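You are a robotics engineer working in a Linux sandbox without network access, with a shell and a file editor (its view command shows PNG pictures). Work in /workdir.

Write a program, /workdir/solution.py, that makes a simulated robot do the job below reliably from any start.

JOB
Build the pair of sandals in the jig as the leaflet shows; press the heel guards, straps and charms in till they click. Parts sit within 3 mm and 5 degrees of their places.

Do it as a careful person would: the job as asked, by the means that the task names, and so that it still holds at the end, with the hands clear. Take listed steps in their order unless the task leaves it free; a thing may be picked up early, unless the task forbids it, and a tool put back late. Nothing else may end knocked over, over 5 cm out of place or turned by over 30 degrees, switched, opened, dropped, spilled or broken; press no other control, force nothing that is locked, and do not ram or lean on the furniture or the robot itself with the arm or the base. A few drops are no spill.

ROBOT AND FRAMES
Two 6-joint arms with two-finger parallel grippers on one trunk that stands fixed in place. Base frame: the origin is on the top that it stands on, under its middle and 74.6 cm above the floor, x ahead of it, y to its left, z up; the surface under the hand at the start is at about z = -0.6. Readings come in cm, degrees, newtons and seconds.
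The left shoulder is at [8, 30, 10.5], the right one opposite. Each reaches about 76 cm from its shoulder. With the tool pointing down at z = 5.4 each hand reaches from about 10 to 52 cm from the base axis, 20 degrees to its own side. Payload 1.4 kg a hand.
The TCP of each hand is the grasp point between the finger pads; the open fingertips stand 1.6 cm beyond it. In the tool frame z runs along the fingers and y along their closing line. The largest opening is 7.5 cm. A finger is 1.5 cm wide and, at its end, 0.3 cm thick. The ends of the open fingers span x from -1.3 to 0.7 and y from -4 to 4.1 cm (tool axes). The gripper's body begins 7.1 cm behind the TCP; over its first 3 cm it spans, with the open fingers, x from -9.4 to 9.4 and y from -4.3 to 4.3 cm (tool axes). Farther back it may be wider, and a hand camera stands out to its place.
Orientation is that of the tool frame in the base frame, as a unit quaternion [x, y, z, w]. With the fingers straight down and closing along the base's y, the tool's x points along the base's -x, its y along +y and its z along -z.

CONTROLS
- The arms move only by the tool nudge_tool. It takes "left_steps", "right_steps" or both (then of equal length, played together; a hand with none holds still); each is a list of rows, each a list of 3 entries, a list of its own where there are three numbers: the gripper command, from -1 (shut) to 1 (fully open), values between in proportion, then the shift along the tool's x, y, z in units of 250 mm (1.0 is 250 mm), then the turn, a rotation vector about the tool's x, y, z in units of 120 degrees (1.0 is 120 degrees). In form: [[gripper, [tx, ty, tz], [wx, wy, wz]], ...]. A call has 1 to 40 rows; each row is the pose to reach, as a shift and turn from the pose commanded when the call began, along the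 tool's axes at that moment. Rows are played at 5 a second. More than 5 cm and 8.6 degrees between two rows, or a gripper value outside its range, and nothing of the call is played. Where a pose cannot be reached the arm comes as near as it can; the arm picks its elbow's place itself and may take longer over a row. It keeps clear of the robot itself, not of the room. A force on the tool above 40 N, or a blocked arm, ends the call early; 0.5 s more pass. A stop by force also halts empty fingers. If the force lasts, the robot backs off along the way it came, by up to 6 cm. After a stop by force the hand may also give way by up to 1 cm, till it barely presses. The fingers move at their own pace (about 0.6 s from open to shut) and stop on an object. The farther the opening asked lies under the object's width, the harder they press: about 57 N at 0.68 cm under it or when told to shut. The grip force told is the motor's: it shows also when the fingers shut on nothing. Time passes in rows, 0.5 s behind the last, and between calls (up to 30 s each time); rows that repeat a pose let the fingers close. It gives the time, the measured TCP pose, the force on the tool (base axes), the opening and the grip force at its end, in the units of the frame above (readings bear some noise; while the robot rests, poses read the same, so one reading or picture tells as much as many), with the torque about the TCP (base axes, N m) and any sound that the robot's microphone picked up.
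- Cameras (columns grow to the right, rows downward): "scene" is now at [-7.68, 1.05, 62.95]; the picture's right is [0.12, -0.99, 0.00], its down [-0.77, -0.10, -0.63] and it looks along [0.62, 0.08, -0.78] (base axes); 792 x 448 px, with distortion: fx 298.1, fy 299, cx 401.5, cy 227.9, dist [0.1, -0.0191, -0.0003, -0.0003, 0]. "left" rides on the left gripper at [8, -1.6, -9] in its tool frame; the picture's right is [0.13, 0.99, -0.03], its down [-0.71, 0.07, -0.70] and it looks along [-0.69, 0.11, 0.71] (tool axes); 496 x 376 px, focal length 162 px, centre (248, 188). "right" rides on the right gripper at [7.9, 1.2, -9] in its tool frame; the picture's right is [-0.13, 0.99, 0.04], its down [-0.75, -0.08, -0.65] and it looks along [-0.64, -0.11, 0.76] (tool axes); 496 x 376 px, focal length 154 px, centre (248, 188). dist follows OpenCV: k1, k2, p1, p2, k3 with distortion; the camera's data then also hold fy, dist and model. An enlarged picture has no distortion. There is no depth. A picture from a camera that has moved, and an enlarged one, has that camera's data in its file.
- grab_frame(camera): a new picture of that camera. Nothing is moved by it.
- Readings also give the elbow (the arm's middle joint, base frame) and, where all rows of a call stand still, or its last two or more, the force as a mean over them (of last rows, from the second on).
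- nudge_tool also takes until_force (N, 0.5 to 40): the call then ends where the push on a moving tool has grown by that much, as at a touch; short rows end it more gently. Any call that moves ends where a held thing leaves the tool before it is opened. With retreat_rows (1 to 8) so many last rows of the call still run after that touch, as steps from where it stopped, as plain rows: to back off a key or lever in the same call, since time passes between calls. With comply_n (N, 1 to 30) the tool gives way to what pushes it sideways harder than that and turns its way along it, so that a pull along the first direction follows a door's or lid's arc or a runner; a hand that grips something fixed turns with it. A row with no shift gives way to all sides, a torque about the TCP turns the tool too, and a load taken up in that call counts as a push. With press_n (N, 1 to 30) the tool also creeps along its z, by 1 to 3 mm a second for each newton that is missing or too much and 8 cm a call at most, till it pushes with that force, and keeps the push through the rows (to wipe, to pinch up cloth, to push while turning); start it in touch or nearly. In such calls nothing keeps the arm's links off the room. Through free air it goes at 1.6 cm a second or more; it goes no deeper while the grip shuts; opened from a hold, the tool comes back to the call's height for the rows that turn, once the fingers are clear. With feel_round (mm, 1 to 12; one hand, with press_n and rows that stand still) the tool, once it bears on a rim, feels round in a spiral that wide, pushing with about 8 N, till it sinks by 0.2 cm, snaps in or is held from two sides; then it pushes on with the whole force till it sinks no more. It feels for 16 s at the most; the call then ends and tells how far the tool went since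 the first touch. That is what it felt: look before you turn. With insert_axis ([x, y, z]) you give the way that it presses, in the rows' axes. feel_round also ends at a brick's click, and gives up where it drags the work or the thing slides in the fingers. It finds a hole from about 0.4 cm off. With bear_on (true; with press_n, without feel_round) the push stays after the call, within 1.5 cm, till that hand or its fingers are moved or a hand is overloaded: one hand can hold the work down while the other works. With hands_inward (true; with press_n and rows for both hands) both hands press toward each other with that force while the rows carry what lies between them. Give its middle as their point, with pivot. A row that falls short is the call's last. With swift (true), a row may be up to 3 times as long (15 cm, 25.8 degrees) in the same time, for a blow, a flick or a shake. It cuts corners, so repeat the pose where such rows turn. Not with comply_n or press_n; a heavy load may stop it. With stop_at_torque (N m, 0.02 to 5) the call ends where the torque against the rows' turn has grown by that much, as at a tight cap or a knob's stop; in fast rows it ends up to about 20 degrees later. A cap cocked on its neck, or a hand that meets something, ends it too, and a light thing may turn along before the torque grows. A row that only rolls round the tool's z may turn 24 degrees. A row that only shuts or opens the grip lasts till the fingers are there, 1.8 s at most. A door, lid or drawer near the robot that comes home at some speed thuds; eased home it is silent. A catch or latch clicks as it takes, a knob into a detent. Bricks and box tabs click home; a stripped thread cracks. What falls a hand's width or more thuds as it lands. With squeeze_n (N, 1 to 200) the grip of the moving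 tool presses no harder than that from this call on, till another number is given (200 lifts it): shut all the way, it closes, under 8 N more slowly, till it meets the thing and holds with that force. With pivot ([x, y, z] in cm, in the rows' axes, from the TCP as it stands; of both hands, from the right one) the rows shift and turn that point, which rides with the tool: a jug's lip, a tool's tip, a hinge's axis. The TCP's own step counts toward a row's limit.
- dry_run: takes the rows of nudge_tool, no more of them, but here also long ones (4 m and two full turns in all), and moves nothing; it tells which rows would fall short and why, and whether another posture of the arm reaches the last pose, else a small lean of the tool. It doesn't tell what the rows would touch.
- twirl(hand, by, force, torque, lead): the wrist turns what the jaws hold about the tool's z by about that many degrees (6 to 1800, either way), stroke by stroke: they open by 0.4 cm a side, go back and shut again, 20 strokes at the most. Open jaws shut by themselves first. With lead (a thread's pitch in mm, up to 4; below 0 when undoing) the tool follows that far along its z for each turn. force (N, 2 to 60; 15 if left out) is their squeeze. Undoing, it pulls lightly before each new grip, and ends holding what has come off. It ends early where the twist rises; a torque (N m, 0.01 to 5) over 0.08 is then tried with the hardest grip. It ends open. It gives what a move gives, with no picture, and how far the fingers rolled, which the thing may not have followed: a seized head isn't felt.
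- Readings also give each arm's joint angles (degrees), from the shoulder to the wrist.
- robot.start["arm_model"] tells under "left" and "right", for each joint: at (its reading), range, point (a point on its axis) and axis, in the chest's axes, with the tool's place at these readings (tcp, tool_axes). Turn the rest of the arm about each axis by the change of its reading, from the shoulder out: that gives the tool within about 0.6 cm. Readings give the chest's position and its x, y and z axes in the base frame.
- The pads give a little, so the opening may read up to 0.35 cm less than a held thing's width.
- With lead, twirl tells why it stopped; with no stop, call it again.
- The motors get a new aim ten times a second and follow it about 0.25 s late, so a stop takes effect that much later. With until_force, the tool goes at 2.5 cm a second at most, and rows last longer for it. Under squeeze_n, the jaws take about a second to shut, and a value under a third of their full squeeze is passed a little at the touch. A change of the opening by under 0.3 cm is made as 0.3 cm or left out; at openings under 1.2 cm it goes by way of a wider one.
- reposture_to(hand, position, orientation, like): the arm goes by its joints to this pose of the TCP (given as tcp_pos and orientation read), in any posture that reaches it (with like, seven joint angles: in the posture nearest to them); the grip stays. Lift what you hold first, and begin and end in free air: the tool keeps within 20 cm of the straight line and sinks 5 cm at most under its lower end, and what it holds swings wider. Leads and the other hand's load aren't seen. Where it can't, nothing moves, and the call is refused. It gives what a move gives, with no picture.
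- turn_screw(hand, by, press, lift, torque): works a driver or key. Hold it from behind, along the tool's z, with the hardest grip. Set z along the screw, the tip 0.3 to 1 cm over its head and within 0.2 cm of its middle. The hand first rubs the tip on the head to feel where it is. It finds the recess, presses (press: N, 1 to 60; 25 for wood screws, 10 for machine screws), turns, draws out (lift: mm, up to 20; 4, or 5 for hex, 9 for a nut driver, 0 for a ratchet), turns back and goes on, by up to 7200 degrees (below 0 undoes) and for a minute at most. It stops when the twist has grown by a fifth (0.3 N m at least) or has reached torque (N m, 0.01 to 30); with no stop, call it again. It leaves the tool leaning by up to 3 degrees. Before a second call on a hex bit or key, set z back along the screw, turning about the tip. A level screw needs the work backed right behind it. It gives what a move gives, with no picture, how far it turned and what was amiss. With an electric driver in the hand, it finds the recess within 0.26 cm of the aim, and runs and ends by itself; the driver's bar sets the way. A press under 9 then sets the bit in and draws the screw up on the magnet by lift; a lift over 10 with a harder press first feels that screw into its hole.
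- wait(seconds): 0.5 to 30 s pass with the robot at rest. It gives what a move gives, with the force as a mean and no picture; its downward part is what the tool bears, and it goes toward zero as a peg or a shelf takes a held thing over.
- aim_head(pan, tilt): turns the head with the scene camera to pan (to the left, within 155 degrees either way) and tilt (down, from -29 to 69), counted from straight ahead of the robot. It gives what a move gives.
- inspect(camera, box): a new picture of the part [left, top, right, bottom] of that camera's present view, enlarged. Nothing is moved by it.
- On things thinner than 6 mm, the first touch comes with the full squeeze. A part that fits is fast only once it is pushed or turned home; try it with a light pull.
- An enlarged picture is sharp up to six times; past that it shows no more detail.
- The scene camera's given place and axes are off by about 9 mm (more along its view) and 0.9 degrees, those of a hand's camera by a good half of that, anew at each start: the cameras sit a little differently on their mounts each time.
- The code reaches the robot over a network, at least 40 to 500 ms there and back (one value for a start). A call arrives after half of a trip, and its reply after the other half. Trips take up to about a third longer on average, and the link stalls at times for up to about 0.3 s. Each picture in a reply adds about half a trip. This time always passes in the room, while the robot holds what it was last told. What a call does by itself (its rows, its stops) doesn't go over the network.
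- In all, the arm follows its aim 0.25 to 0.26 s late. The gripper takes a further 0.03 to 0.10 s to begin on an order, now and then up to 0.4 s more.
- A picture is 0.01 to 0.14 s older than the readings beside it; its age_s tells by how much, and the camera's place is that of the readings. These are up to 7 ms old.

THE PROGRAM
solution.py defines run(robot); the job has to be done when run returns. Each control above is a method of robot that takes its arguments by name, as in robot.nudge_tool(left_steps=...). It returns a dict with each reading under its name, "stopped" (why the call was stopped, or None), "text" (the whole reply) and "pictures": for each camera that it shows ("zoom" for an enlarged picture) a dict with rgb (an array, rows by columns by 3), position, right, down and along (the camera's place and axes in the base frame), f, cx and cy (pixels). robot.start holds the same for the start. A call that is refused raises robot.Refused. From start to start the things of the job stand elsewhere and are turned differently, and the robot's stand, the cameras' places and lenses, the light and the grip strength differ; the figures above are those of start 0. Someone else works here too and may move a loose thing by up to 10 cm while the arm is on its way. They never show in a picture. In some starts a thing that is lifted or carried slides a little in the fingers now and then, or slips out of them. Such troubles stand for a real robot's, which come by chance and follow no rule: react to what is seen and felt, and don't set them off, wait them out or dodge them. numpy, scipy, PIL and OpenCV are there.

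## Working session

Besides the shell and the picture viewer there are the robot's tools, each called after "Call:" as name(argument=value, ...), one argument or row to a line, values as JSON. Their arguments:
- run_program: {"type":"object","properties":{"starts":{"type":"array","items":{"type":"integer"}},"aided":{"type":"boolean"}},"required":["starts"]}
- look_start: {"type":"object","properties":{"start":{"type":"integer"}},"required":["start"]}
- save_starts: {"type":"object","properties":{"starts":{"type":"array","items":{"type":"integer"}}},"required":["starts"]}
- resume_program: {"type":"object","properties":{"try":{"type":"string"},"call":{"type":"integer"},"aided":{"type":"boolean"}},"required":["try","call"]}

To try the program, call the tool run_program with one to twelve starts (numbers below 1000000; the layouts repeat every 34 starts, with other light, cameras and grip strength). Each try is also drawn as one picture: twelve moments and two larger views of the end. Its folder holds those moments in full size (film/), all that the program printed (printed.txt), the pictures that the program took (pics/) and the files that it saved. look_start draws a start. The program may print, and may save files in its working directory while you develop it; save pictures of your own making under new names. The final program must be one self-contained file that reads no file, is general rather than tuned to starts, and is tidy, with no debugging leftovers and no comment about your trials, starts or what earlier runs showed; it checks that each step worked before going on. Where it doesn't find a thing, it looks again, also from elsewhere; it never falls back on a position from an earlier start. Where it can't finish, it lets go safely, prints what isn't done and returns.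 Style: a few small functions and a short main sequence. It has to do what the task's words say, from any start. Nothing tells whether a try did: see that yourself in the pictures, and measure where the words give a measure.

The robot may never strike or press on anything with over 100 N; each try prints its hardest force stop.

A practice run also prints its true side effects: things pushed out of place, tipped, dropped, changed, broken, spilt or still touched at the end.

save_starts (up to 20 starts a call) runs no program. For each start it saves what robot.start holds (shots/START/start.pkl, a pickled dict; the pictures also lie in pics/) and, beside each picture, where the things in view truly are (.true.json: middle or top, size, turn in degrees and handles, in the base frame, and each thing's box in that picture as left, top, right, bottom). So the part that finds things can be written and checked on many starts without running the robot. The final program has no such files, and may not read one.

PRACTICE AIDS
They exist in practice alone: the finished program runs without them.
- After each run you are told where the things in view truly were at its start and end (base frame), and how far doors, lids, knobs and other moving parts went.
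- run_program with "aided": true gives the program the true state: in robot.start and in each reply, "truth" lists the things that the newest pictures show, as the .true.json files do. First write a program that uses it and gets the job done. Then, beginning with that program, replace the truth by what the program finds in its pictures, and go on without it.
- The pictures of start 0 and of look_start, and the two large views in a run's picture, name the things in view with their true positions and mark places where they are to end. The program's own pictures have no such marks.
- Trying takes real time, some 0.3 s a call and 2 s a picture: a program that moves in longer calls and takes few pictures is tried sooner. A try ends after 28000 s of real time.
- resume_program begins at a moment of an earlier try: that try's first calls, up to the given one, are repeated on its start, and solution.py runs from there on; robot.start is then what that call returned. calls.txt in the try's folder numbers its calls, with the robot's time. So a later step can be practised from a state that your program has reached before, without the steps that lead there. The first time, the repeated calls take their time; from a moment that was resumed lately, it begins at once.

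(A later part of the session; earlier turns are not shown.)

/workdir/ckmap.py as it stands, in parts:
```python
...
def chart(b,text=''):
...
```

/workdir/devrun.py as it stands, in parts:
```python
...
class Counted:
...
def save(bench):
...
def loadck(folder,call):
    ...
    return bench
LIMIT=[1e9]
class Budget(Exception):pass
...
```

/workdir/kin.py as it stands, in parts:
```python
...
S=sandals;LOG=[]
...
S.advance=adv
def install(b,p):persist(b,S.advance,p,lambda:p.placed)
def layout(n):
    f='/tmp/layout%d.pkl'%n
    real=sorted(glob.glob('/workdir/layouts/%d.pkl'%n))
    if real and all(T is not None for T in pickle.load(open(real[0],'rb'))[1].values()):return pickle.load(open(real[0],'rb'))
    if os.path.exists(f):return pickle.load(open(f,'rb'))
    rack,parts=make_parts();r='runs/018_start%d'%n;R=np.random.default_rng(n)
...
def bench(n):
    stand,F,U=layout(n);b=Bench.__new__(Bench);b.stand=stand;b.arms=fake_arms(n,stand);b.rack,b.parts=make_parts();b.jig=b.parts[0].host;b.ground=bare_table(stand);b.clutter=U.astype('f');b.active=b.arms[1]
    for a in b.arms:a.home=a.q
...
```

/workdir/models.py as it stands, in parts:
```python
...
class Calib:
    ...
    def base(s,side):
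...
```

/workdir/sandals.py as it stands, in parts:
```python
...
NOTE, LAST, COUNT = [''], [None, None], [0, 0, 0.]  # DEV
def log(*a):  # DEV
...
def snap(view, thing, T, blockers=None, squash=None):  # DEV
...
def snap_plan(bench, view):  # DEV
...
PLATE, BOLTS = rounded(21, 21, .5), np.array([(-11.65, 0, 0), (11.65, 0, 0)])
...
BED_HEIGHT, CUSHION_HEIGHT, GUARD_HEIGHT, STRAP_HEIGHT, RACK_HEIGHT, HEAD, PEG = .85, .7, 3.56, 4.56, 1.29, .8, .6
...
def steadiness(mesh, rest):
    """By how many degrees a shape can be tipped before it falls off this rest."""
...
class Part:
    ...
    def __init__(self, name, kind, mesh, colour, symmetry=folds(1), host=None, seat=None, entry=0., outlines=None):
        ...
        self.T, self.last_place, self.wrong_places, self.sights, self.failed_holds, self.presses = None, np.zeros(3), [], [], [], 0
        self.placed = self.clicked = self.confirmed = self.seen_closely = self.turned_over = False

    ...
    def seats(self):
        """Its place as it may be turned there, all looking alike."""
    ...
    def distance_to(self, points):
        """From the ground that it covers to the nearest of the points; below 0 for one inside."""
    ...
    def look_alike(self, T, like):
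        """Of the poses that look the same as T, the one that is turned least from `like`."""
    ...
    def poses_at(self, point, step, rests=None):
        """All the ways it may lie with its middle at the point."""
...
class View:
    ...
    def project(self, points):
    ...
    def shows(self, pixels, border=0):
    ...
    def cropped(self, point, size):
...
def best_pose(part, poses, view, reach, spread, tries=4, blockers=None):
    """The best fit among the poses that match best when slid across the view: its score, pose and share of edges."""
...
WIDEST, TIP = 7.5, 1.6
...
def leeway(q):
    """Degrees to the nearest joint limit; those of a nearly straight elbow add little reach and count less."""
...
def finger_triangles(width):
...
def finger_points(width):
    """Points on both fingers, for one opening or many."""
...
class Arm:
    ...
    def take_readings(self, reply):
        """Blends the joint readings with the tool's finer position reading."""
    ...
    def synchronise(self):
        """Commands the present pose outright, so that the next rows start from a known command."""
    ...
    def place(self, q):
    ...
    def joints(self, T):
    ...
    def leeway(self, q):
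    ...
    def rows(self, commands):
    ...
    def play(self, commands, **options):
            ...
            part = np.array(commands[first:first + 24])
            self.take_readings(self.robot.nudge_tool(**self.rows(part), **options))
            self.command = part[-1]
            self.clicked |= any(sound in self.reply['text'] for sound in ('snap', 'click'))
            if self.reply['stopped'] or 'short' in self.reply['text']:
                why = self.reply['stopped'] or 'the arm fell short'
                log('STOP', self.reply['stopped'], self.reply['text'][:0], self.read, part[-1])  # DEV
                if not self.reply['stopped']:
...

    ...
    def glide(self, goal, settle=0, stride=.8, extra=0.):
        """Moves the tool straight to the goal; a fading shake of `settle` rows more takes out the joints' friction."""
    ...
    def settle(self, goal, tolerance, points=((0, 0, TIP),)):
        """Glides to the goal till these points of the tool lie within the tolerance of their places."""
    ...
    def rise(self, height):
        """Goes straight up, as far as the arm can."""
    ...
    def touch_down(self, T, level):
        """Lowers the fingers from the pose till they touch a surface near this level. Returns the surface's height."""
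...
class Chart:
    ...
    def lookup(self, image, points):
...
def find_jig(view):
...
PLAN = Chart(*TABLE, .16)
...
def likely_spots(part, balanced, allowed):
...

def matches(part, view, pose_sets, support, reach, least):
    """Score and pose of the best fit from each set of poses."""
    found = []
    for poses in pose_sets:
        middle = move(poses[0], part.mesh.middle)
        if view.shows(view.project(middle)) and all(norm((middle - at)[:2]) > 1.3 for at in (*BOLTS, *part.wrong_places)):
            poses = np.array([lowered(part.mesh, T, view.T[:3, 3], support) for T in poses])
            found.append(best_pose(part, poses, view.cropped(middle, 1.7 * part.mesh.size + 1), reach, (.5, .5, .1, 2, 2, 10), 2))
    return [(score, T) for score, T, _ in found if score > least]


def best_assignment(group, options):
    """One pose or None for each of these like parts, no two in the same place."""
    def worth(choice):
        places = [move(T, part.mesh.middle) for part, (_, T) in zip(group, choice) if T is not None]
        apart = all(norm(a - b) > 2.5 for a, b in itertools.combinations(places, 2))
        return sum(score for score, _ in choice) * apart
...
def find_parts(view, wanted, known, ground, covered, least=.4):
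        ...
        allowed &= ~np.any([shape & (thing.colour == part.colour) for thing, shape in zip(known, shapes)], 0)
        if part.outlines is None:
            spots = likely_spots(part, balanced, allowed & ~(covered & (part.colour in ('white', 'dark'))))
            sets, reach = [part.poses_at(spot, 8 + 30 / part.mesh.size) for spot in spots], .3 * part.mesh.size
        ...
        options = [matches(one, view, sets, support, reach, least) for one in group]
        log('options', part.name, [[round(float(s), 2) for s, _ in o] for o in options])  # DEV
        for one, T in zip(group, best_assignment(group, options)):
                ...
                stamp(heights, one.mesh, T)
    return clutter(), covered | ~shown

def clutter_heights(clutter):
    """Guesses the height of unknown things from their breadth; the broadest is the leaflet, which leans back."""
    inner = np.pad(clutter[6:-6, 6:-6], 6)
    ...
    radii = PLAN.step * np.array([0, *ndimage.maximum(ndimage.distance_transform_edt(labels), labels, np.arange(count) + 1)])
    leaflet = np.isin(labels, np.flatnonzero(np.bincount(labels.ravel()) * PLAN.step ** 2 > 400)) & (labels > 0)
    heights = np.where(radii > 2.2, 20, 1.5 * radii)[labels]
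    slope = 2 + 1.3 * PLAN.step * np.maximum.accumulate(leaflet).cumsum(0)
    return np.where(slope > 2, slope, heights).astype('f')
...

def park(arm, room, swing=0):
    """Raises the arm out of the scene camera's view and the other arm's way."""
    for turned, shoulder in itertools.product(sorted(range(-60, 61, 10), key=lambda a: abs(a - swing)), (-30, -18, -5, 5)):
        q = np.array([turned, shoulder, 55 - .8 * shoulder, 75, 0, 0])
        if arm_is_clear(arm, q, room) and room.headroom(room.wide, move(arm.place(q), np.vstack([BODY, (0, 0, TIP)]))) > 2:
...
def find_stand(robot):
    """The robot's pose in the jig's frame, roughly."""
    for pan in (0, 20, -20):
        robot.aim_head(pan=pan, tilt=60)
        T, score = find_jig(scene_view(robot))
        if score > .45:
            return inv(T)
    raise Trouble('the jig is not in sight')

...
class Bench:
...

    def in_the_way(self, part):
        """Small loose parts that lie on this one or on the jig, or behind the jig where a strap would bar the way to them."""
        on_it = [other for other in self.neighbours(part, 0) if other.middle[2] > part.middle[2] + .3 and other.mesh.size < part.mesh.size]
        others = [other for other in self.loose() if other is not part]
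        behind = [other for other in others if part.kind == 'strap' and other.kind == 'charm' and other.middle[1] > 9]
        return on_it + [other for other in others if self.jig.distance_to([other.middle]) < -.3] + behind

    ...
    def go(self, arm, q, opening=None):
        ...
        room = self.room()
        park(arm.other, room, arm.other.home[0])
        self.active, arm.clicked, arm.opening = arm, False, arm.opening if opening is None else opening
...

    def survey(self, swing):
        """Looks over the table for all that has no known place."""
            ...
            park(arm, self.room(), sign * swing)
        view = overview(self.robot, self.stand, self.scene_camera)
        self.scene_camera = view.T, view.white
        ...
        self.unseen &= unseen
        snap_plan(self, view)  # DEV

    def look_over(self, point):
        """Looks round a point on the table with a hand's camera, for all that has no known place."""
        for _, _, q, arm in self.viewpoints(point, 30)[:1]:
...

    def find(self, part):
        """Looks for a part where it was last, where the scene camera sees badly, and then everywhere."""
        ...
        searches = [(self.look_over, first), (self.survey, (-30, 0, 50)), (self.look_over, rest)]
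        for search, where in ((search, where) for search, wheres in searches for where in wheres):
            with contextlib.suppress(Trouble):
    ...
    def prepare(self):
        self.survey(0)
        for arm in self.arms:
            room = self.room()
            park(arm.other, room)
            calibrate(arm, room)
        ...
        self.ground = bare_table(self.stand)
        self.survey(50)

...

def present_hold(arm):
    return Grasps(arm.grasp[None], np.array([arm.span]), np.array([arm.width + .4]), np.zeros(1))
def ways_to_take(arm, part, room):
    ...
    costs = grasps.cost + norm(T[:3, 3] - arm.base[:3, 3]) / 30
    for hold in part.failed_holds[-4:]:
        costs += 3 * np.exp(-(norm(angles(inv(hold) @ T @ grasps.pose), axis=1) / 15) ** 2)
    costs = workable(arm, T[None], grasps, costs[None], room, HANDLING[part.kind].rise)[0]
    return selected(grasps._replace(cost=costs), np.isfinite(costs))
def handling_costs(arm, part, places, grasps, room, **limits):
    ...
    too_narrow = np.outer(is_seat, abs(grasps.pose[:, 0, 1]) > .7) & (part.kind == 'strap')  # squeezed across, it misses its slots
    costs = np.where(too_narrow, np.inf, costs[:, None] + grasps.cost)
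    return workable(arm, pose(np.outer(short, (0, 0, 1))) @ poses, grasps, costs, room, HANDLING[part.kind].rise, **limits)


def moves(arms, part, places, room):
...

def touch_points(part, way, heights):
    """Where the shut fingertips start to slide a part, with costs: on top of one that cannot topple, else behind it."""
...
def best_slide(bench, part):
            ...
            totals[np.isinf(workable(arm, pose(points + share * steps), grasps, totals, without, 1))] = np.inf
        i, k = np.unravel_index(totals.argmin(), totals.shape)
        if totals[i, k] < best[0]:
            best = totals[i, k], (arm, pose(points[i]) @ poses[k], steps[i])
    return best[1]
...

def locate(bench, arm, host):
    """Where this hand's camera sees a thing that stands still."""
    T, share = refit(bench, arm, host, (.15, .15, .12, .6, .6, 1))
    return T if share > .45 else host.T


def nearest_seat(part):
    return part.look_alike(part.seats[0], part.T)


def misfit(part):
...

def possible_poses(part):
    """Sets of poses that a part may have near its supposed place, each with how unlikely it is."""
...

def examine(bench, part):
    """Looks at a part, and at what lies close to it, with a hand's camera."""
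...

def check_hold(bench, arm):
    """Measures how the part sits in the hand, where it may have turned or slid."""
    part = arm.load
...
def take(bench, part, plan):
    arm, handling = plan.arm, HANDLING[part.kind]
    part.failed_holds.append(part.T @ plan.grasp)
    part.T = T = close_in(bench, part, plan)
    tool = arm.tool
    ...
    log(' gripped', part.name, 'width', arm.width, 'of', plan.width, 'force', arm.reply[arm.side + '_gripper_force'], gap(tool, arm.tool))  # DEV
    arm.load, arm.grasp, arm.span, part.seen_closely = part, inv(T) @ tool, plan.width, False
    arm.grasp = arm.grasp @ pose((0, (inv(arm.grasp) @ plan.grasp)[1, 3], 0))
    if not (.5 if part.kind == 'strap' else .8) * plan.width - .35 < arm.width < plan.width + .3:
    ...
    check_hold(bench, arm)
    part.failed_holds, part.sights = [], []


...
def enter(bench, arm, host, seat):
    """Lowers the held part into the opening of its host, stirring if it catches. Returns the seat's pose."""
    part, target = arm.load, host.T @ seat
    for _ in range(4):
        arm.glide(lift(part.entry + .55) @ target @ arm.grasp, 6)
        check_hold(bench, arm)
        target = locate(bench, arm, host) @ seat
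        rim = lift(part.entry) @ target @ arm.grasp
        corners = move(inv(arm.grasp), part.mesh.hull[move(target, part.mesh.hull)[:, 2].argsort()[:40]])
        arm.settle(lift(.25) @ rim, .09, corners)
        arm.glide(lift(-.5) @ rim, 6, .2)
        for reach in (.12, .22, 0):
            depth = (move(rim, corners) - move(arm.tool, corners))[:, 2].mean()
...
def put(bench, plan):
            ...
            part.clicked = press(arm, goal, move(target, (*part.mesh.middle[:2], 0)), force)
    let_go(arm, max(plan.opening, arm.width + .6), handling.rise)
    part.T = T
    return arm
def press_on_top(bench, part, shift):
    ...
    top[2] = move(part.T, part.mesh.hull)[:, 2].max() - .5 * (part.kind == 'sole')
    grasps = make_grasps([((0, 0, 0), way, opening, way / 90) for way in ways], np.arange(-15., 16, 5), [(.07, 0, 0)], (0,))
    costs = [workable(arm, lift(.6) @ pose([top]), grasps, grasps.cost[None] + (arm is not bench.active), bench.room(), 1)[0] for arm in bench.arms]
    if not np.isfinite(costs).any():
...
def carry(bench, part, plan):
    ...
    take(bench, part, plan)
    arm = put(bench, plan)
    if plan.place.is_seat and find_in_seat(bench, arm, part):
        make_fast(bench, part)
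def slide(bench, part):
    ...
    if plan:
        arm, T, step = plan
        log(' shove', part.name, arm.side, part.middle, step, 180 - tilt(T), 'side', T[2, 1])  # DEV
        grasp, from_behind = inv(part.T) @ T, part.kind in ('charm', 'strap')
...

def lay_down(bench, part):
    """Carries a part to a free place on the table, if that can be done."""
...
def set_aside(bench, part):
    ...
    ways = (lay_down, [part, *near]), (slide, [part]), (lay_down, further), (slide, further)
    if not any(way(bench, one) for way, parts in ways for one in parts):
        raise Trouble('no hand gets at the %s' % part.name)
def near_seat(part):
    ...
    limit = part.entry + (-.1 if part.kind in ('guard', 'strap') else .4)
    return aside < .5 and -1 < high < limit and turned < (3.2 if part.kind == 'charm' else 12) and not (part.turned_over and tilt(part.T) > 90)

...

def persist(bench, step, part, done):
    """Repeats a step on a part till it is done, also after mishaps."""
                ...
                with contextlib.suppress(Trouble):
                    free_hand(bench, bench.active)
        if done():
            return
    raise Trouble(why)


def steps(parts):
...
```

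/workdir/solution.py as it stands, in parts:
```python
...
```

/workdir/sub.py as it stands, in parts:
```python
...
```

View /workdir/v/a.png

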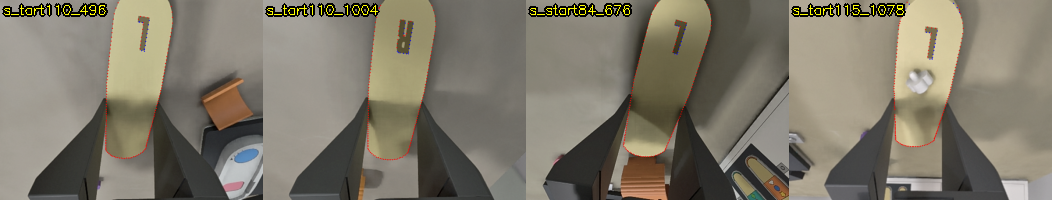

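```bash
cd /workdir; cp -r src src_048; cat > e.py <<'E'
from sub import *
# ---- survey
between('5_','def matches(','def best_assignment','''def matches(part, view, pose_sets, support, reach, least):
    """Score and pose of the best fit from each set of poses."""
    def plausible(T):
        middle = move(T, part.mesh.middle)
        return view.shows(view.project(middle)) and all(norm((middle - at)[:2]) > 1.5 for at in (*BOLTS, *part.wrong_places))
    found = []
    for poses in pose_sets:
        if plausible(poses[0]):
            close = view.cropped(move(poses[0], part.mesh.middle), 1.7 * part.mesh.size + 1)
            poses = np.array([lowered(part.mesh, T, view.T[:3, 3], support) for T in poses])
            raised = move(poses[0], part.mesh.hull)[:, 2].min() > .5
            found.append(best_pose(part, poses, close, reach, (.5, .5, .5, 8, 8, 10) if raised and part.outlines else (.5, .5, .1, 2, 2, 10), 2))
    return [(score, T) for score, T, _ in found if score > least and plausible(T)]


''')
between('5_','        if part.outlines is None:\n            spots','        log(\'options\'','''        options = [[] for _ in group]
        if part.outlines:
            sets, allowed = outline_poses(part, view, allowed & ~shapes[0]), allowed & shapes[0]
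            options = [matches(one, view, sets, 0 * heights, .5, least) for one in group]
        if not part.outlines or any(one.carried for one in group):
            spots = likely_spots(part, balanced, allowed & ~(covered & (part.colour in ('white', 'dark'))))
            sets, support = [part.poses_at(spot, 8 + 30 / part.mesh.size) for spot in spots], heights * (part.kind != 'rack')
            options = [found + matches(one, view, sets, support, .3 * part.mesh.size, least) for one, found in zip(group, options)]
''')
sub('5_','    return clutter(), covered | ~shown','    return clutter() & ~covered, covered | ~shown')
sub('5_','''    heights = np.where(radii > 2.2, 20, 1.5 * radii)[labels]
''','''    heights = np.where((radii[labels] > 2.2) & at_back, 20, np.minimum(1.5 * radii, 3.9)[labels])
''')
sub('5_','''    leaflet = np.isin(labels, np.flatnonzero(np.bincount(labels.ravel()) * PLAN.step ** 2 > 400)) & (labels > 0)
''','''    at_back = PLAN.points()[..., 1] > 10
    leaflet = np.isin(labels, np.flatnonzero(np.bincount(labels.ravel()) * PLAN.step ** 2 > 400)) & (labels > 0) & at_back
''')
sub('5_','"""Guesses the height of unknown things from their breadth; the broadest is the leaflet, which leans back."""','"""Guesses the height of unknown things from their breadth. Tall ones stand at the back, where the leaflet leans."""')
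# ---- park
between('6_','def park(','        q = np.array([turned','''def park(arm, room, swing=50, bow=-30):
    """Raises the arm out of the other one's way, swung outward and bowed forward by as nearly these angles as it can."""
    wanted = swing if arm.side == 'left' else -swing, bow
    for turned, shoulder in sorted(itertools.product(range(-60, 61, 10), range(-30, 21, 10)), key=lambda way: abs(np.subtract(way, wanted)) @ (3, 1)):
''')
sub('7_','park(arm.other, room, arm.other.home[0])','park(arm.other, room)')
between('7_','    def survey(self','        view = overview(','''    def survey(self, bow):
        """Looks over the table for all that has no known place. What the arms hide depends on how far they bow."""
        for arm in self.arms:
            park(arm, self.room(), 0, bow)
''')
sub('7_','''        snap_plan(self, view)  # DEV
''','''        snap_plan(self, view)  # DEV
        for arm in self.arms:
            park(arm, self.room())
''')
sub('7_','self.survey(0)','self.survey(-30)')
sub('7_','self.survey(50)','self.survey(20)')
between('7_','    def find(self','        for search, where in','''    def unknown_things(self):
        """Where small things lie that have not been recognised, the nearest to the jig first."""
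        labels, count = ndimage.label((self.clutter > 0) & (self.clutter < 4))
        spots = [Room.chart.points()[labels == k].mean(0) for k in range(1, count + 1) if (self.ground[labels == k] > 0).mean() < .3]
        return sorted((spot for spot in spots if norm(spot - BOLTS, axis=1).min() > 1.5), key=norm)[:4]

    def find(self, part):
        """Looks for a part where it was last, where the scene camera sees badly, and then everywhere."""
        first = [part.last_place, *self.unknown_things(), np.zeros(3), *move(self.stand, [(16, 40, 0), (16, -40, 0)])]
        rest = move(self.stand, [(x, y, 0) for x in (18, 36, 54, 0) for y in range(-54, 55, 18)])
        searches = [(self.look_over, first), (self.survey, (-30, 20)), (self.look_over, [*ring(circle(9, 4), 0), *rest])]
''')
sub('7_','''    for pan in (0, 20, -20):
        robot.aim_head(pan=pan, tilt=60)
        T, score = find_jig(scene_view(robot))
        if score > .45:
''','''    for pan in (0, 20, -20):
        robot.aim_head(pan=pan, tilt=60)
        T, score = find_jig(scene_view(robot))
        if score > .45:
            robot.aim_head(pan=float(.5 * np.degrees(np.arctan2(T[1, 3], T[0, 3]))), tilt=60)
''')
sub('7_','''    def in_the_way(self, part):
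        """Small loose parts that lie on this one or on the jig, or behind the jig where a strap would bar the way to them."""
        on_it = [other for other in self.neighbours(part, 0) if other.middle[2] > part.middle[2] + .3 and other.mesh.size < part.mesh.size]
''','''    def lying_on(self, part):
        return [other for other in self.neighbours(part, 0) if other.middle[2] > part.middle[2] + .3 and other.mesh.size < part.mesh.size]

    def in_the_way(self, part):
        """Loose parts that lie on this one or on the jig, or behind the jig where a strap would bar the way to them."""
''')
sub('7_','return on_it + [other','return self.lying_on(part) + [other')
sub('2_','self.placed = self.clicked = self.confirmed = self.seen_closely = self.turned_over = False','self.placed = self.clicked = self.confirmed = self.seen_closely = self.carried = self.turned_over = False')
# ---- planner
sub('8_','''    for hold in part.failed_holds[-4:]:
        costs += 3 * np.exp(-(norm(angles(inv(hold) @ T @ grasps.pose), axis=1) / 15) ** 2)
''','''    for side, hold in part.failed_holds[-6:]:
        costs += (side == arm.side) * (.5 + 3 * np.exp(-(norm(angles(inv(hold) @ grasps.pose), axis=1) / 15) ** 2))
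''')
sub('8_','''def present_hold(arm):''','''def tipped_back(part, seat, ahead, height, lean):
    """A heel guard's pose over its slot, leaning back on its foot."""
    foot = pose(move(seat, part.mesh.middle) + (0, -1, -GUARD_HEIGHT / 2))
    return pose((0, ahead, part.entry + height)) @ foot @ turn('x', lean) @ inv(foot) @ seat


def present_hold(arm):''')
sub('8_','''    costs = np.where(too_narrow, np.inf, costs[:, None] + grasps.cost)
''','''    costs = np.where(too_narrow, np.inf, costs[:, None] + grasps.cost)
    if part.kind == 'guard' and is_seat.all():
        costs[np.isinf(workable(arm, tipped_back(part, poses, -.3, .3, 14), grasps, costs, room, .3))] = np.inf
''')
between('8_','def touch_points(','        i, k = np.unravel_index(totals','''def touch_points(part, way):
    """Where the shut fingertips may start to push a part this way, with costs. A guard on its back rocks if pushed across."""
    corners = move(part.T, part.mesh.hull) - part.middle
    behind = part.middle + way * (corners @ way).min() + (0, 0, corners[:, 2].min())
    across = (part.kind == 'guard') * np.cross(way, part.T[:3, 2])[2] ** 2
    return [(behind - back * way, 2 * abs(back - 1.2) + 16 * across, back) for back in (.7, 1.2, 2, 3)]


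def best_slide(bench, part):
    """A way to push a part to where it is easier to get at: the arm, its tool's first pose and step, and the part's step."""
    room, without = bench.room(), bench.room(part)
    options = [(point, step + (back - .4) * unit(step), step, cost + extra) for step, cost in free_slides(bench, part, without)
               for point, extra, back in touch_points(part, unit(step))]
    best = np.inf, None
    for arm in bench.arms if options else []:
        points, steps, gains, costs = map(np.array, zip(*options))
        outward = np.interp(norm((part.middle - arm.base[:3, 3])[:2]), (8, 20, 40, 60), (-35, 0, 0, 35))
        aside, lean, twist = RANDOM.uniform((-50, outward - 24, -120), (50, outward + 24, 120), (600, 3)).T
        poses = turn('z', aside) @ natural(arm, part.middle, lean, twist) @ pose((-.07, 0, -TIP))
        poses[:, 2, 3] += .35 - move(poses, finger_points(0))[..., 2].min(1)
        grasps = Grasps(poses, *np.zeros((3, len(poses))))
        grasps = selected(grasps, arm.leeway(arm.joints(pose(part.middle) @ poses)) > 0)
        edge_on = 1 - abs(unit(steps) @ unit(grasps.pose[:, :3, 1] * (1, 1, 0)).T)
        totals = workable(arm, pose(points), grasps, costs[:, None] + 6 * edge_on, room, HANDLING[part.kind].rise, 2000)
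        for share in (1, .5):
            totals[np.isinf(workable(arm, pose(points + share * steps), grasps, totals, without, 1))] = np.inf
''')
sub('8_','(arm, pose(points[i]) @ poses[k], steps[i])','(arm, pose(points[i]) @ grasps.pose[k], steps[i], gains[i])')
# ---- skills
between('9_','def locate(','def nearest_seat','''def locate(bench, arm, host):
    """Where this hand's camera sees a thing that should stand still."""
    T, share = refit(bench, arm, host, (.15, .15, .12, .6, .6, 1))
    if share < .3 and host.kind == 'sole':
        host.placed = False
        raise Trouble('the %s has left its place' % host.name)
    return T if share > .45 else host.T


''')
between('9_','def possible_poses(','def examine(','''def possible_poses(part, slanting):
    """Sets of poses that a part may have near its supposed place, at rest or leaning on something, each with how unlikely it is."""
    if part.outlines:
        turns = turn('z', heading(part.T) + np.array([-4, -2, 0, 2, 4, 176, 178, 180, 182, 184]))
        slants = pose(R=spin(np.array(list(itertools.product((-8, 0, 8), (-20, 0, 20), [0])) if slanting else [(0, 0, 0)], float)))
        return [(pose(part.middle) @ (turns[:, None] @ slants).reshape(-1, 4, 4) @ pose(-part.mesh.middle), 0)]
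    if slanting:
        turns = Rotation.from_quat(RANDOM.normal(size=(4, 40 + 160 // len(part.symmetry), 4)).reshape(-1, 4)).as_matrix()
        return [(poses, 0) for poses in np.split(pose(part.middle) @ pose(R=turns) @ pose(-part.mesh.middle), 4)]
    others = [(part.poses_at(part.middle, 12, [rest]), .1 * np.exp(-steadiness(part.mesh, rest) / 4)) for rest in part.rests]
    return [(part.T[None], 0), *others]


def recognise(bench, arm, part):
    """Searches a close picture for a part that may lie any way round near its supposed place."""
    if part.kind != 'charm' and in_its_host(part) and find_in_seat(bench, arm, part):
        return True
    reach, enough = 1.2 if part.outlines else 2, .49 if 'cloud' in part.name else .56
    view, fingers = arm.view(part.middle, part.mesh.size + 2 * reach), move(arm.tool, finger_triangles(arm.width))
    twins = [other for other in bench.loose() if other.kind == part.kind and part.outlines] or [part]
    heights, options = bench.heights(part), []
    for slanting in (False, True):
        spread = (1, 1, .3, 1, 1, 10) if part.outlines and not slanting else (1, 1, 1, 8, 8, 15)
        for one, (poses, doubt) in itertools.product(twins, possible_poses(part, slanting)):
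            score, T, share = best_pose(one, poses, view, reach, spread, 2 + 3 // len(part.rests), fingers)
            adrift = abs(hover(one, T, heights)) * (not in_its_host(part))
            worth = score - doubt - .08 * slanting - np.interp(adrift, (.25, .9), (0, .15))
            options.append((worth, max(score, min(share - .08, score + .15)) - .05 * slanting, T, one))
        _, score, T, found = max(options, key=lambda option: option[0])
        log(' recognise', part.name, '->', found.name, score, gap(part.T, T), 'tilt', tilt(T), 'low', move(T, part.mesh.hull)[:, 2].min(), 'SLANT' * slanting); snap(view, found, T)  # DEV
        if not .2 < score < enough + .1 * (part.carried and bench.jig.distance_to(part.outline) < 0):
            break
    if score > enough:
        T, part.T = found.look_alike(T, part.T), found.T
        bench.confirm(found, T)
    return score > enough and found is part


''')
sub('9_','''    part.failed_holds.append(part.T @ plan.grasp)
''','''    part.failed_holds.append((arm.side, plan.grasp))
''')
sub('9_','''    part.failed_holds, part.sights = [], []
''','')
sub('9_','''    arm.load, arm.grasp, arm.span, part.seen_closely = part, inv(T) @ tool, plan.width, False
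''','''    arm.load, arm.grasp, arm.span = part, inv(T) @ tool, plan.width
    part.seen_closely, part.carried, part.presses, part.sights = False, True, 0, []
''')
sub('9_','''    arm = put(bench, plan)
    if plan.place.is_seat''','''    arm, part.failed_holds = put(bench, plan), []
    if plan.place.is_seat''')
between('9_','''    part, target = arm.load, host.T @ seat

    def tool(''','''        check_hold(bench, arm)
        depth = part.entry''','''    part, target = arm.load, host.T @ seat
    for _ in range(3):
        arm.glide(tipped_back(part, target, -.3, .6, 14) @ arm.grasp, 6)
        check_hold(bench, arm)
        target = locate(bench, arm, host) @ seat
        foot = part.mesh.hull[move(target, part.mesh.hull)[:, 2] < move(target, part.mesh.middle)[2]]
        arm.settle(tipped_back(part, target, -.3, .3, 14) @ arm.grasp, .09, move(inv(arm.grasp), foot))
        for step in (.15, .08, 14), (.1, -.45, 14), (.03, -.6, 0):
            arm.glide(tipped_back(part, target, *step) @ arm.grasp, 6, .3)
''')
sub('9_','''    let_go(arm, max(plan.opening, arm.width + .6), handling.rise)
''','''    narrow = host is not None and part.kind == 'cushion'  # opened wider, the fingers wedge in the sole's recess
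    let_go(arm, arm.span + .3 if narrow else max(plan.opening, arm.width + .6), handling.rise)
''')
between('9_','''        arm, T, step = plan
''','''def lay_down(''','''        arm, T, step, gain = plan
        log(' shove', part.name, arm.side, part.middle, step, 180 - tilt(T), 'side', T[2, 1], 'axis', abs(unit(step) @ part.T[:3, 2]))  # DEV
        before = part.middle
        T = pose((move(approach(bench, arm, part, inv(part.T) @ T, 0), part.mesh.middle) - before) * (1, 1, 0)) @ T
        level = move(T, finger_points(0))[:, 2].min() - .35
        arm.settle(T, .2)
        T = lift(np.clip(arm.touch_down(T, level) - level, -.3, .3) - .2) @ T
        arm.glide(T, 2)
        arm.glide(pose(step) @ T, 2, .3)
        arm.glide(pose(step - .5 * unit(step) + (0, 0, .2)) @ T, 2)
        arm.rise(HANDLING[part.kind].rise)
        part.T, part.seen_closely = pose(gain) @ part.T, False
        return True


''')
sub('9_','''    if not any(way(bench, one) for way, parts in ways for one in parts):''','''    if not any(way(bench, (bench.lying_on(one) or [one])[0]) for way, parts in ways for one in parts):''')
sub('9_','''    return aside < .5 and''','''    limit -= (HANDLING[part.kind].force < 10 and part.presses > 2) * (limit - .28)
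    return aside < .5 and''')
between('9_','def persist(',None,'''def next_step(bench, parts):
    """What to do next, and to which part. All parts must be accounted for, since a stray one may lie in another's way."""
    for part in parts:
        if part.T is None or part.kind == 'charm' and not part.confirmed:
            return examine, part
    return advance, next(part for part in parts if not part.placed)


def attempt(bench, step, part):
    """Takes a step, and tidies up after a mishap. Returns what went wrong, if anything did."""
    try:
        step(bench, part)
    except MISHAPS as trouble:
        log('TROUBLE', part.name, trouble if isinstance(trouble, Trouble) else 'CRASH ' + __import__('traceback').format_exc())  # DEV
        if bench.active.load:
            with contextlib.suppress(*MISHAPS):
                free_hand(bench, bench.active)
        return trouble


def build(bench):
    tries, trouble = Counter(), None
    while not all(part.placed for part in bench.parts):
        step, part = next_step(bench, bench.parts)
        tries[part] += 1 + 2 * (part.T is None)
        if tries[part] > 30:
            raise Trouble(trouble or 'the %s does not go into its place' % part.name)
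        trouble = attempt(bench, step, part)


def run(robot):
    bench = None
    try:
        bench = Bench(robot)
        bench.prepare()
        build(bench)
    except (robot.Refused, *MISHAPS) as why:
        left = ', '.join(part.name for part in bench.parts if not part.placed) if bench else 'all parts'
        print('Stopped: %s. Not fitted: %s.' % (why, left))
    for arm in bench.arms if bench else []:
        with contextlib.suppress(robot.Refused, *MISHAPS):
            if arm.load:
                free_hand(bench, arm)
            park(arm, bench.room())
''')
sub('9_','''    part, target = arm.load, host.T @ seat
    for _ in range(3):
        arm.glide(tipped_back''','''    part, target = arm.load, host.T @ seat
    for other in bench.parts:
        other.doubted |= other.host is host and other.kind == 'footbed'
    for _ in range(3):
        arm.glide(tipped_back''')
sub('9_','''        trouble = attempt(bench, step, part)
''','''        trouble = attempt(bench, step, part)
''')
sub('9_','''                free_hand(bench, bench.active)
        return trouble
''','''                free_hand(bench, bench.active)
        return trouble
    finally:
        for other in bench.parts:
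            other.placed, other.doubted = other.placed and not other.doubted, False
''')
sub('2_','self.placed = self.clicked =','self.placed = self.doubted = self.clicked =')
sub('4_','''            self.take_readings(self.robot.nudge_tool(**self.rows(part), **options))
''','''            try:
                self.take_readings(self.robot.nudge_tool(**self.rows(part), **options))
            except self.robot.Refused as refusal:
                self.synchronise()
                raise Trouble(refusal)
''')
E
python3 e.py; sed -n 1,32p src/1_geometry.py; cat S build.sh R
```

```text
"""Builds the pair of sandals in the jig.

All poses are 4 x 4 matrices (cm, degrees) in the jig's frame: the origin is on the table under the
jig's middle, x points to the right foot, y to the toes and z up. Parts are found by matching
their outlines in the pictures, and both arms are calibrated by looking at the jig.
"""
import contextlib
import copy
import itertools
from collections import namedtuple

import cv2
import numpy as np
from scipy import fft, ndimage
from scipy.interpolate import CubicSpline
from scipy.optimize import least_squares
from scipy.spatial import ConvexHull
from scipy.spatial.transform import Rotation

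cv2.setNumThreads(1)
RANDOM = np.random.default_rng(0)
norm = np.linalg.norm


class Trouble(Exception):
    """A step that did not work out."""


# ------------------------------------------------------------------ poses

def turn(axis, angle):
    """Turn(s) about 'x', 'y' or 'z'."""
#!/bin/sh
# S last [folder call] : dev solution.py
R=None; [ -n "$2" ] && R="('$2',$3)"
printf "import sys\nsys.path.insert(0,'/workdir')\nimport devrun\ndef run(robot):devrun.go(robot,$R,$1)\n" > /workdir/solution.py
#!/bin/sh
# sandals.py = all sections; ./build.sh final -> solution.py without DEV lines
export LC_ALL=C; cd /workdir; cat src/[0-9]*.py > sandals.py
[ "$1" = final ] && grep -v '# DEV' sandals.py | sed 's/, like=None//' > solution.py
python3 -c "import sandals"
#!/usr/bin/env python3
"""R runprefix : one compact line per start"""
import sys,glob,re
for r in sorted(glob.glob('/workdir/runs/%s*'%sys.argv[1]),key=lambda r:int(r.split('start')[1])):
    out=[];
    for l in open(r+'/log.txt'):
        w=l.split()
        if len(w)<3 or not w[0].isdigit():
            if 'Error' in l:out.append(l.strip()[:90])
            continue
        k=w[2]
        if k=='==':out.append('|'+w[3][0]+(w[4] if w[4]!='heel' else 'guard')[:3]+' ')
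        elif k in('aside','direct','shove','look_over','overview'):out.append({'aside':'a','direct':'D','shove':'S','look_over':'l','overview':'O'}[k])
        elif k=='depth':out.append('.')
        elif k=='misfit':out.append('m')
        elif k=='turn_over':out.append('F')
        elif k=='TROUBLE':
            for a,b in(('not where','gone'),('missed','miss'),('has moved','moved'),('does not sit','sit'),('left the tool','drop'),('go into','entry'),('no hand','nohand'),('not in its seat','seat'),('clear way','way'),('fell short','short'),('cannot reach','reach'),('in sight','unseen'),('force','FORCE'),('',' '.join(w[3:])[-50:])):
                if a in l:out.append('<%s@%s>'%(b,w[0]));break
        elif k in('GAVE','CRASH'):out.append(' %s@%s '%(k,w[0]))
        n=w[0]
    print(r.split('start')[-1],n,re.sub(r'l{5,}',lambda m:'l%d'%len(m[0]),re.sub(r'\|\w+ a?D\.{1,2}m{1,2}(?=\||$)','|',''.join(out))))
```

```bash
cd /workdir; export OPENBLAS_NUM_THREADS=1; cat > e.py <<'E'
from sub import *
sub('9_','''    for other in bench.parts:
        other.doubted |= other.host is host and other.kind == 'footbed'
''','''    for other in bench.parts:  # the footbed may shift meanwhile, and will be checked again
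        other.placed &= other.kind != 'footbed' or other.host is not host
''')
sub('9_','''    finally:
        for other in bench.parts:
            other.placed, other.doubted = other.placed and not other.doubted, False
''','')
sub('2_','self.placed = self.doubted = self.clicked =','self.placed = self.clicked =')
sub('1_','from collections import namedtuple','from collections import Counter, namedtuple')
sub('1_','''    """A step that did not work out."""
''','''    """A step that did not work out."""


MISHAPS = Trouble, ValueError, LookupError, TypeError, cv2.error
''')
s=open('devrun.py').read()
i=s.index('LIMIT=[1e9]')
s=s[:i]+'''def reach(b,p):
    examine(b,p)
    if any(len(ways_to_take(a,p,b.room(p)).pose) for a in b.arms):p.ok=True
    else:set_aside(b,p)
def go(robot,resume=None,last=18,then=None):
    robot=Counted(robot);t0=time.time()
    if resume:
        bench=loadck(*resume);bench.robot=robot;COUNT[1]=resume[1]
        for a in bench.arms:a.robot=robot;a.clicked=False
    else:
        bench=Bench(robot);bench.prepare()
    todo=list(bench.parts[:last] if isinstance(last,int) else bench.parts if last=='reach' else [bench.parts[i] for i in last]);spent=Counter();skip=set();now=None;dumped=resume
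    while 1:
        lost=[p for p in bench.parts if p not in skip and (p.T is None or p.kind=='charm' and not p.confirmed)]
        if not lost and not dumped:
            dumped=1;pickle.dump((bench.stand,{p.name:p.T for p in [bench.rack]+bench.parts},bench.clutter.astype('f2')),open('layout.pkl','wb'))
            if last=='reach':todo=[p for p in todo if p not in skip and not any(len(ways_to_take(a,p,bench.room(p)).pose) for a in bench.arms)]
        left=[p for p in todo if p not in skip and (not hasattr(p,'ok') if last=='reach' else not p.placed and p.host.placed and not any(o in skip and o.host is p.host and o.T is not None and bench.jig.distance_to([o.middle])<0 for o in bench.parts))]
        if not left:break
        step,part=(examine,lost[0]) if lost else (reach if last=='reach' else advance,left[0])
        if part is not now and (not lost or part.T is None):now=part;log('==',part.name,'real %.0f cpu %.0f'%(time.time()-t0,time.process_time()))
        if spent[part]>(130 if last=='reach' else 330):skip.add(part);log('GAVE UP');continue
        if step is not examine:save(bench)
        c=COUNT[1]
        try:attempt(bench,step,part)
        except Exception:log('CRASH',traceback.format_exc());spent[part]+=100
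        spent[part]+=max(COUNT[1]-c,12)
    log('ALL DONE');save(bench)
    for a in bench.arms:park(a,bench.room())
'''
open('devrun.py','w').write(s)
s=open('kin.py').read()
s=s.replace('''def install(b,p):persist(b,S.advance,p,lambda:p.placed)''','''def install(b,p):
    for _ in range(12):
        attempt(b,S.advance,p)
        for o in b.parts[6:b.parts.index(p)]:o.placed=True
        if p.placed:return
    raise Trouble''')
s=s.replace("b.clutter=U.astype('f');","b.clutter=U.astype('f');b.clutter[:340]=0;")
open('kin.py','w').write(s)
E
python3 e.py; ./build.sh; cat K; time ./K "8 9 13 14 16" "11 12 10 15 17"
```

```text
#!/bin/bash
# K "layouts A" "layouts B" [flags] : two offline planner runs side by side
export OPENBLAS_NUM_THREADS=1; cd /workdir
(timeout 560 python3 kin.py $1 $3 > /tmp/k1.txt 2>&1 & timeout 560 python3 kin.py $2 $3 > /tmp/k2.txt 2>&1; wait); cat /tmp/k1.txt /tmp/k2.txt | grep -v "^ direct" | sed 's/\([0-9]\)\.[0-9]*/\1/g; s/  */ /g; s/pad.*//; s/ charm//; s/ heel//' | cut -c1-220
8 63s 38 moves [1 shove left round] [1 shove orange strap]
9 42s 33 moves [1 shove right square] [2 shove orange strap]
13 32s 24 moves [2 shove left round] FAIL orange strap: {'nohand white cloud'} FAIL teal strap: {'nohand white cloud'} FAIL white cloud: {'nohand it'}
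14 45s 32 moves (teal strap no clear way for the right arm)
16 54s 36 moves [3 shove left sole]
11 49s 32 moves [1 shove teal guard]
12 34s 28 moves [1 shove left round]
10 50s 37 moves FAIL orange guard: set() FAIL teal guard: {'nohand it'}
15 37s 32 moves [1 shove right square] [3 shove orange strap]
17 23s 26 moves 
real	3m59.401s
user	7m2.125s
sys	0m5.731s
```

```bash
cd /workdir; export OPENBLAS_NUM_THREADS=1; cat > t56.py <<'E'
from kin import *
np.set_printoptions(precision=2,suppress=True,linewidth=200)
b=bench(13);c=b.parts[12];print(c.middle,tilt(c.T),b.parts[6].middle,layout(13)[1][c.name][:3,3])
b=bench(10)
for p in b.parts[:8]:p.T=p.seats[0];p.placed=True
for a in b.arms:park(a,b.room());print(a.base[:3,3])
for p in b.parts[8:10]:
    print(p.middle)
    for a in b.arms:
        g=grasps_of(p);c=handling_costs(a,p,seat_places(p),g,b.room(p));k=np.isfinite(c[0]);print(a.side,np.isfinite(c).sum(),np.unique((p.seats[0]@g.pose[k])[:,1,2].round(1)))
print([(p.name,p.middle) for p in b.parts[12:] if norm(p.middle)<14])
E
python3 t56.py; python3 kin.py 10 -v | grep guard | cut -c1-150 | sed 's/\([0-9]\)\.[0-9]*/\1/g; s/  */ /g; s/pad.*//' | head -20
```

```text
[40.57 31.44  0.76] 51.130067535223915 [-27.58 -12.32   0.43] [40.6  31.57  0.76]
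[ -2.2  -21.16  10.98]
[ 56.49 -33.63  10.98]
[39.63 -0.4   1.04]
left 0 []
right 0 []
[ 2.1  26.49  1.04]
left 32 [-0.6 -0.5 -0.4 -0.3]
right 0 []
[('purple flower charm', array([-5.69,  7.6 ,  1.14]))]
 aside orange heel guard right 9 None [ 27 -10] tilt 90 179 tool 42 47 
 aside orange heel guard left 4 None [ 28 -10] tilt 180 179 tool 0 0 
 aside orange heel guard left 4 None [28 -7] tilt 180 179 tool 0 0 
 aside orange heel guard right 5 None [26 -9] tilt 180 179 tool 0 0 
 aside orange heel guard left 4 None [26 -6] tilt 180 179 tool 0 0 
 aside orange heel guard left 5 None [24 -6] tilt 180 179 tool 0 0 
 aside orange heel guard left 4 None [27 -4] tilt 180 179 tool 0 0 
 aside orange heel guard left 5 None [26 -4] tilt 180 179 tool 0 0 
 aside orange heel guard left 4 None [27 -5] tilt 180 179 tool 0 0 
 aside orange heel guard left 5 None [29 -4] tilt 180 179 tool 0 0 
 aside orange heel guard left 5 None [ 29 -12] tilt 180 179 tool 0 0 
 aside orange heel guard left 4 None [ 27 -11] tilt 180 179 tool 0 0 
TROUBLE teal heel guard no hand gets at the teal heel guard
TROUBLE teal heel guard no hand gets at the teal heel guard
TROUBLE teal heel guard no hand gets at the teal heel guard
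10 52s 38 moves FAIL orange guard: set() FAIL teal guard: {'nohand it'}
```

```bash
cd /workdir; export OPENBLAS_NUM_THREADS=1; cat > e.py <<'E'
from sub import *
sub('8_','''        costs[np.isinf(workable(arm, tipped_back(part, poses, -.3, .3, 14), grasps, costs, room, .3))] = np.inf
''','''        for lean in (7, 14):
            costs += 4 * np.isinf(workable(arm, tipped_back(part, poses, -.3, .3, lean), grasps, costs, room, .3))
''')
sub('9_','''    for _ in range(3):
        arm.glide(tipped_back(part, target, -.3, .6, 14) @ arm.grasp, 6)''','''    leans = np.array([14., 10, 7, 3, 0])
    postures = arm.joints(tipped_back(part, target, -.3, .6, leans) @ arm.grasp)
    lean = leans[np.argmax(arm_is_clear(arm, postures, bench.room(), .3) | (leans == 0))]
    for _ in range(3):
        arm.glide(tipped_back(part, target, -.3, .6, lean) @ arm.grasp, 6)''')
sub('9_','tipped_back(part, target, -.3, .3, 14)','tipped_back(part, target, -.3, .3, lean)')
sub('9_','(.15, .08, 14), (.1, -.45, 14)','(.15, .08, lean), (.1, -.45, lean)')
sub('9_','''way / 90) for way in ways], np.arange(-15., 16, 5), [(.07, 0, 0)], (0,))
''','''way / 90) for way in ways], np.arange(-35., 36, 5), [(.07, 0, 0)], (0,))
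    grasps = grasps._replace(cost=grasps.cost + 30 * (1 + grasps.pose[:, 2, 2]))
''')
E
python3 e.py; ./build.sh; rm layouts/13.pkl; time ./K "10 0 4 5 18" "20 21 23 30 32"; ./S "'reach'"
```

```text
10 38s 28 moves FAIL teal guard: {'nohand it'}
0 39s 28 moves FAIL right footbed: {'CRASH Traceback (most recent call last):\n File "/workdir/sandals.py", line 2216, in attempt\n step(bench, part)\n ~~~~^^^^^^^^^^^^^\n File "/workdir/kin.py", line 30, in adv\n f(b,p)
4 41s 29 moves [1 shove right round] [1 shove right square]
5 49s 27 moves FAIL right sole: {'CRASH Traceback (most recent call last):\n File "/workdir/sandals.py", line 2216, in attempt\n step(bench, part)\n ~~~~^^^^^^^^^^^^^\n File "/workdir/kin.py", line 30, in adv\n f(b,p)\n 
18 50s 37 moves [2 shove teal guard]
20 49s 30 moves 
21 38s 27 moves FAIL orange strap: {'nohand it'}
23 44s 26 moves FAIL left round: {'LOST it', 'no clear way for the left arm'} FAIL left square: {'nohand it'} FAIL teal guard: {'nohand it'}
30 42s 34 moves (orange strap CRASH Traceback (most recent call last):
 File "/workdir/sandals.py", line 2216, in attempt
 step(bench, part)
 ~~~~^^^^^^^^^^^^^
 File "/workdir/kin.py", line 30, in adv
 f(b,p)
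 ~^^^^^
 File "/workdir/sandals.py", line 2184, in advance
 return set_aside(bench, other)
 File "/workdir/sandals.py", line 2142, in set_aside
 if not any(way(bench, (bench.lying_on(one) or [one])[0]) for way, parts in ways for one in parts):
 ~~~^^^^^^^^^^^^^^^^^^^^^^^^^^^^^^^^^^^^^^^^^^^^^^^^^^^^^^^^^^^^^^^^^^^^^^^^^^^^^^^^^^^^^^^
 File "/workdir/sandals.py", line 2142, in <genexpr>
 if not any(way(bench, (bench.lying_on(one) or [one])[0]) for way, parts in ways for one in parts):
 ~~~^^^^^^^^^^^^^^^^^^^^^^^^^^^^^^^^^^^^^^^^^^
 File "/workdir/kin.py", line 20, in slide
 if f(b,p):c=pose(p.middle);p.T=c@turn('z',RANDOM.uniform(-25,25)*(p.mesh.size<5))@inv(c)@p.T;return True
 ~^^^^^
 File "/workdir/sandals.py", line 2111, in slide
 plan = best_slide(bench, part)
 File "/workdir/sandals.py", line 1784, in best_slide
 i, k = np.unravel_index(totals.argmin(), totals.shape)
 ~~~~~~~~~~~~~^^
ValueError: attempt to get argmin of an empty sequence
) [5 shove orange strap]
32 39s 25 moves FAIL orange strap: {'nohand yellow star'} FAIL teal strap: {'nohand yellow star'} FAIL yellow star: {'nohand it'}
real	3m40.523s
user	7m0.731s
sys	0m6.458s
```

```bash
cd /workdir; export OPENBLAS_NUM_THREADS=1; cat > e.py <<'E'
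from sub import *
sub('8_','''        i, k = np.unravel_index(totals.argmin(), totals.shape)
        if totals[i, k] < best[0]:
''','''        if totals.min(initial=np.inf) < best[0]:
            i, k = np.unravel_index(totals.argmin(), totals.shape)
''')
E
python3 e.py; ./build.sh; cat > t56.py <<'E'
from kin import *
np.set_printoptions(precision=2,suppress=True,linewidth=200)
b=bench(10)
for p in b.parts[:9]:p.T=p.seats[0];p.placed=True
for a in b.arms:park(a,b.room())
p=b.parts[9];a=b.arms[0];room=b.room(p)
print(len(ways_to_take(a,p,room).pose),len(list(free_slides(b,p,room))),Room.chart.lookup(b.clutter,p.middle),p.T[:3,2])
b.clutter[:]=0;print(len(ways_to_take(a,p,b.room(p)).pose))
E
python3 t56.py; python3 ckmap.py 048_start112 350
```

```text
0 0 10.0 [ 0.96 -0.29 -0.  ]
480
```

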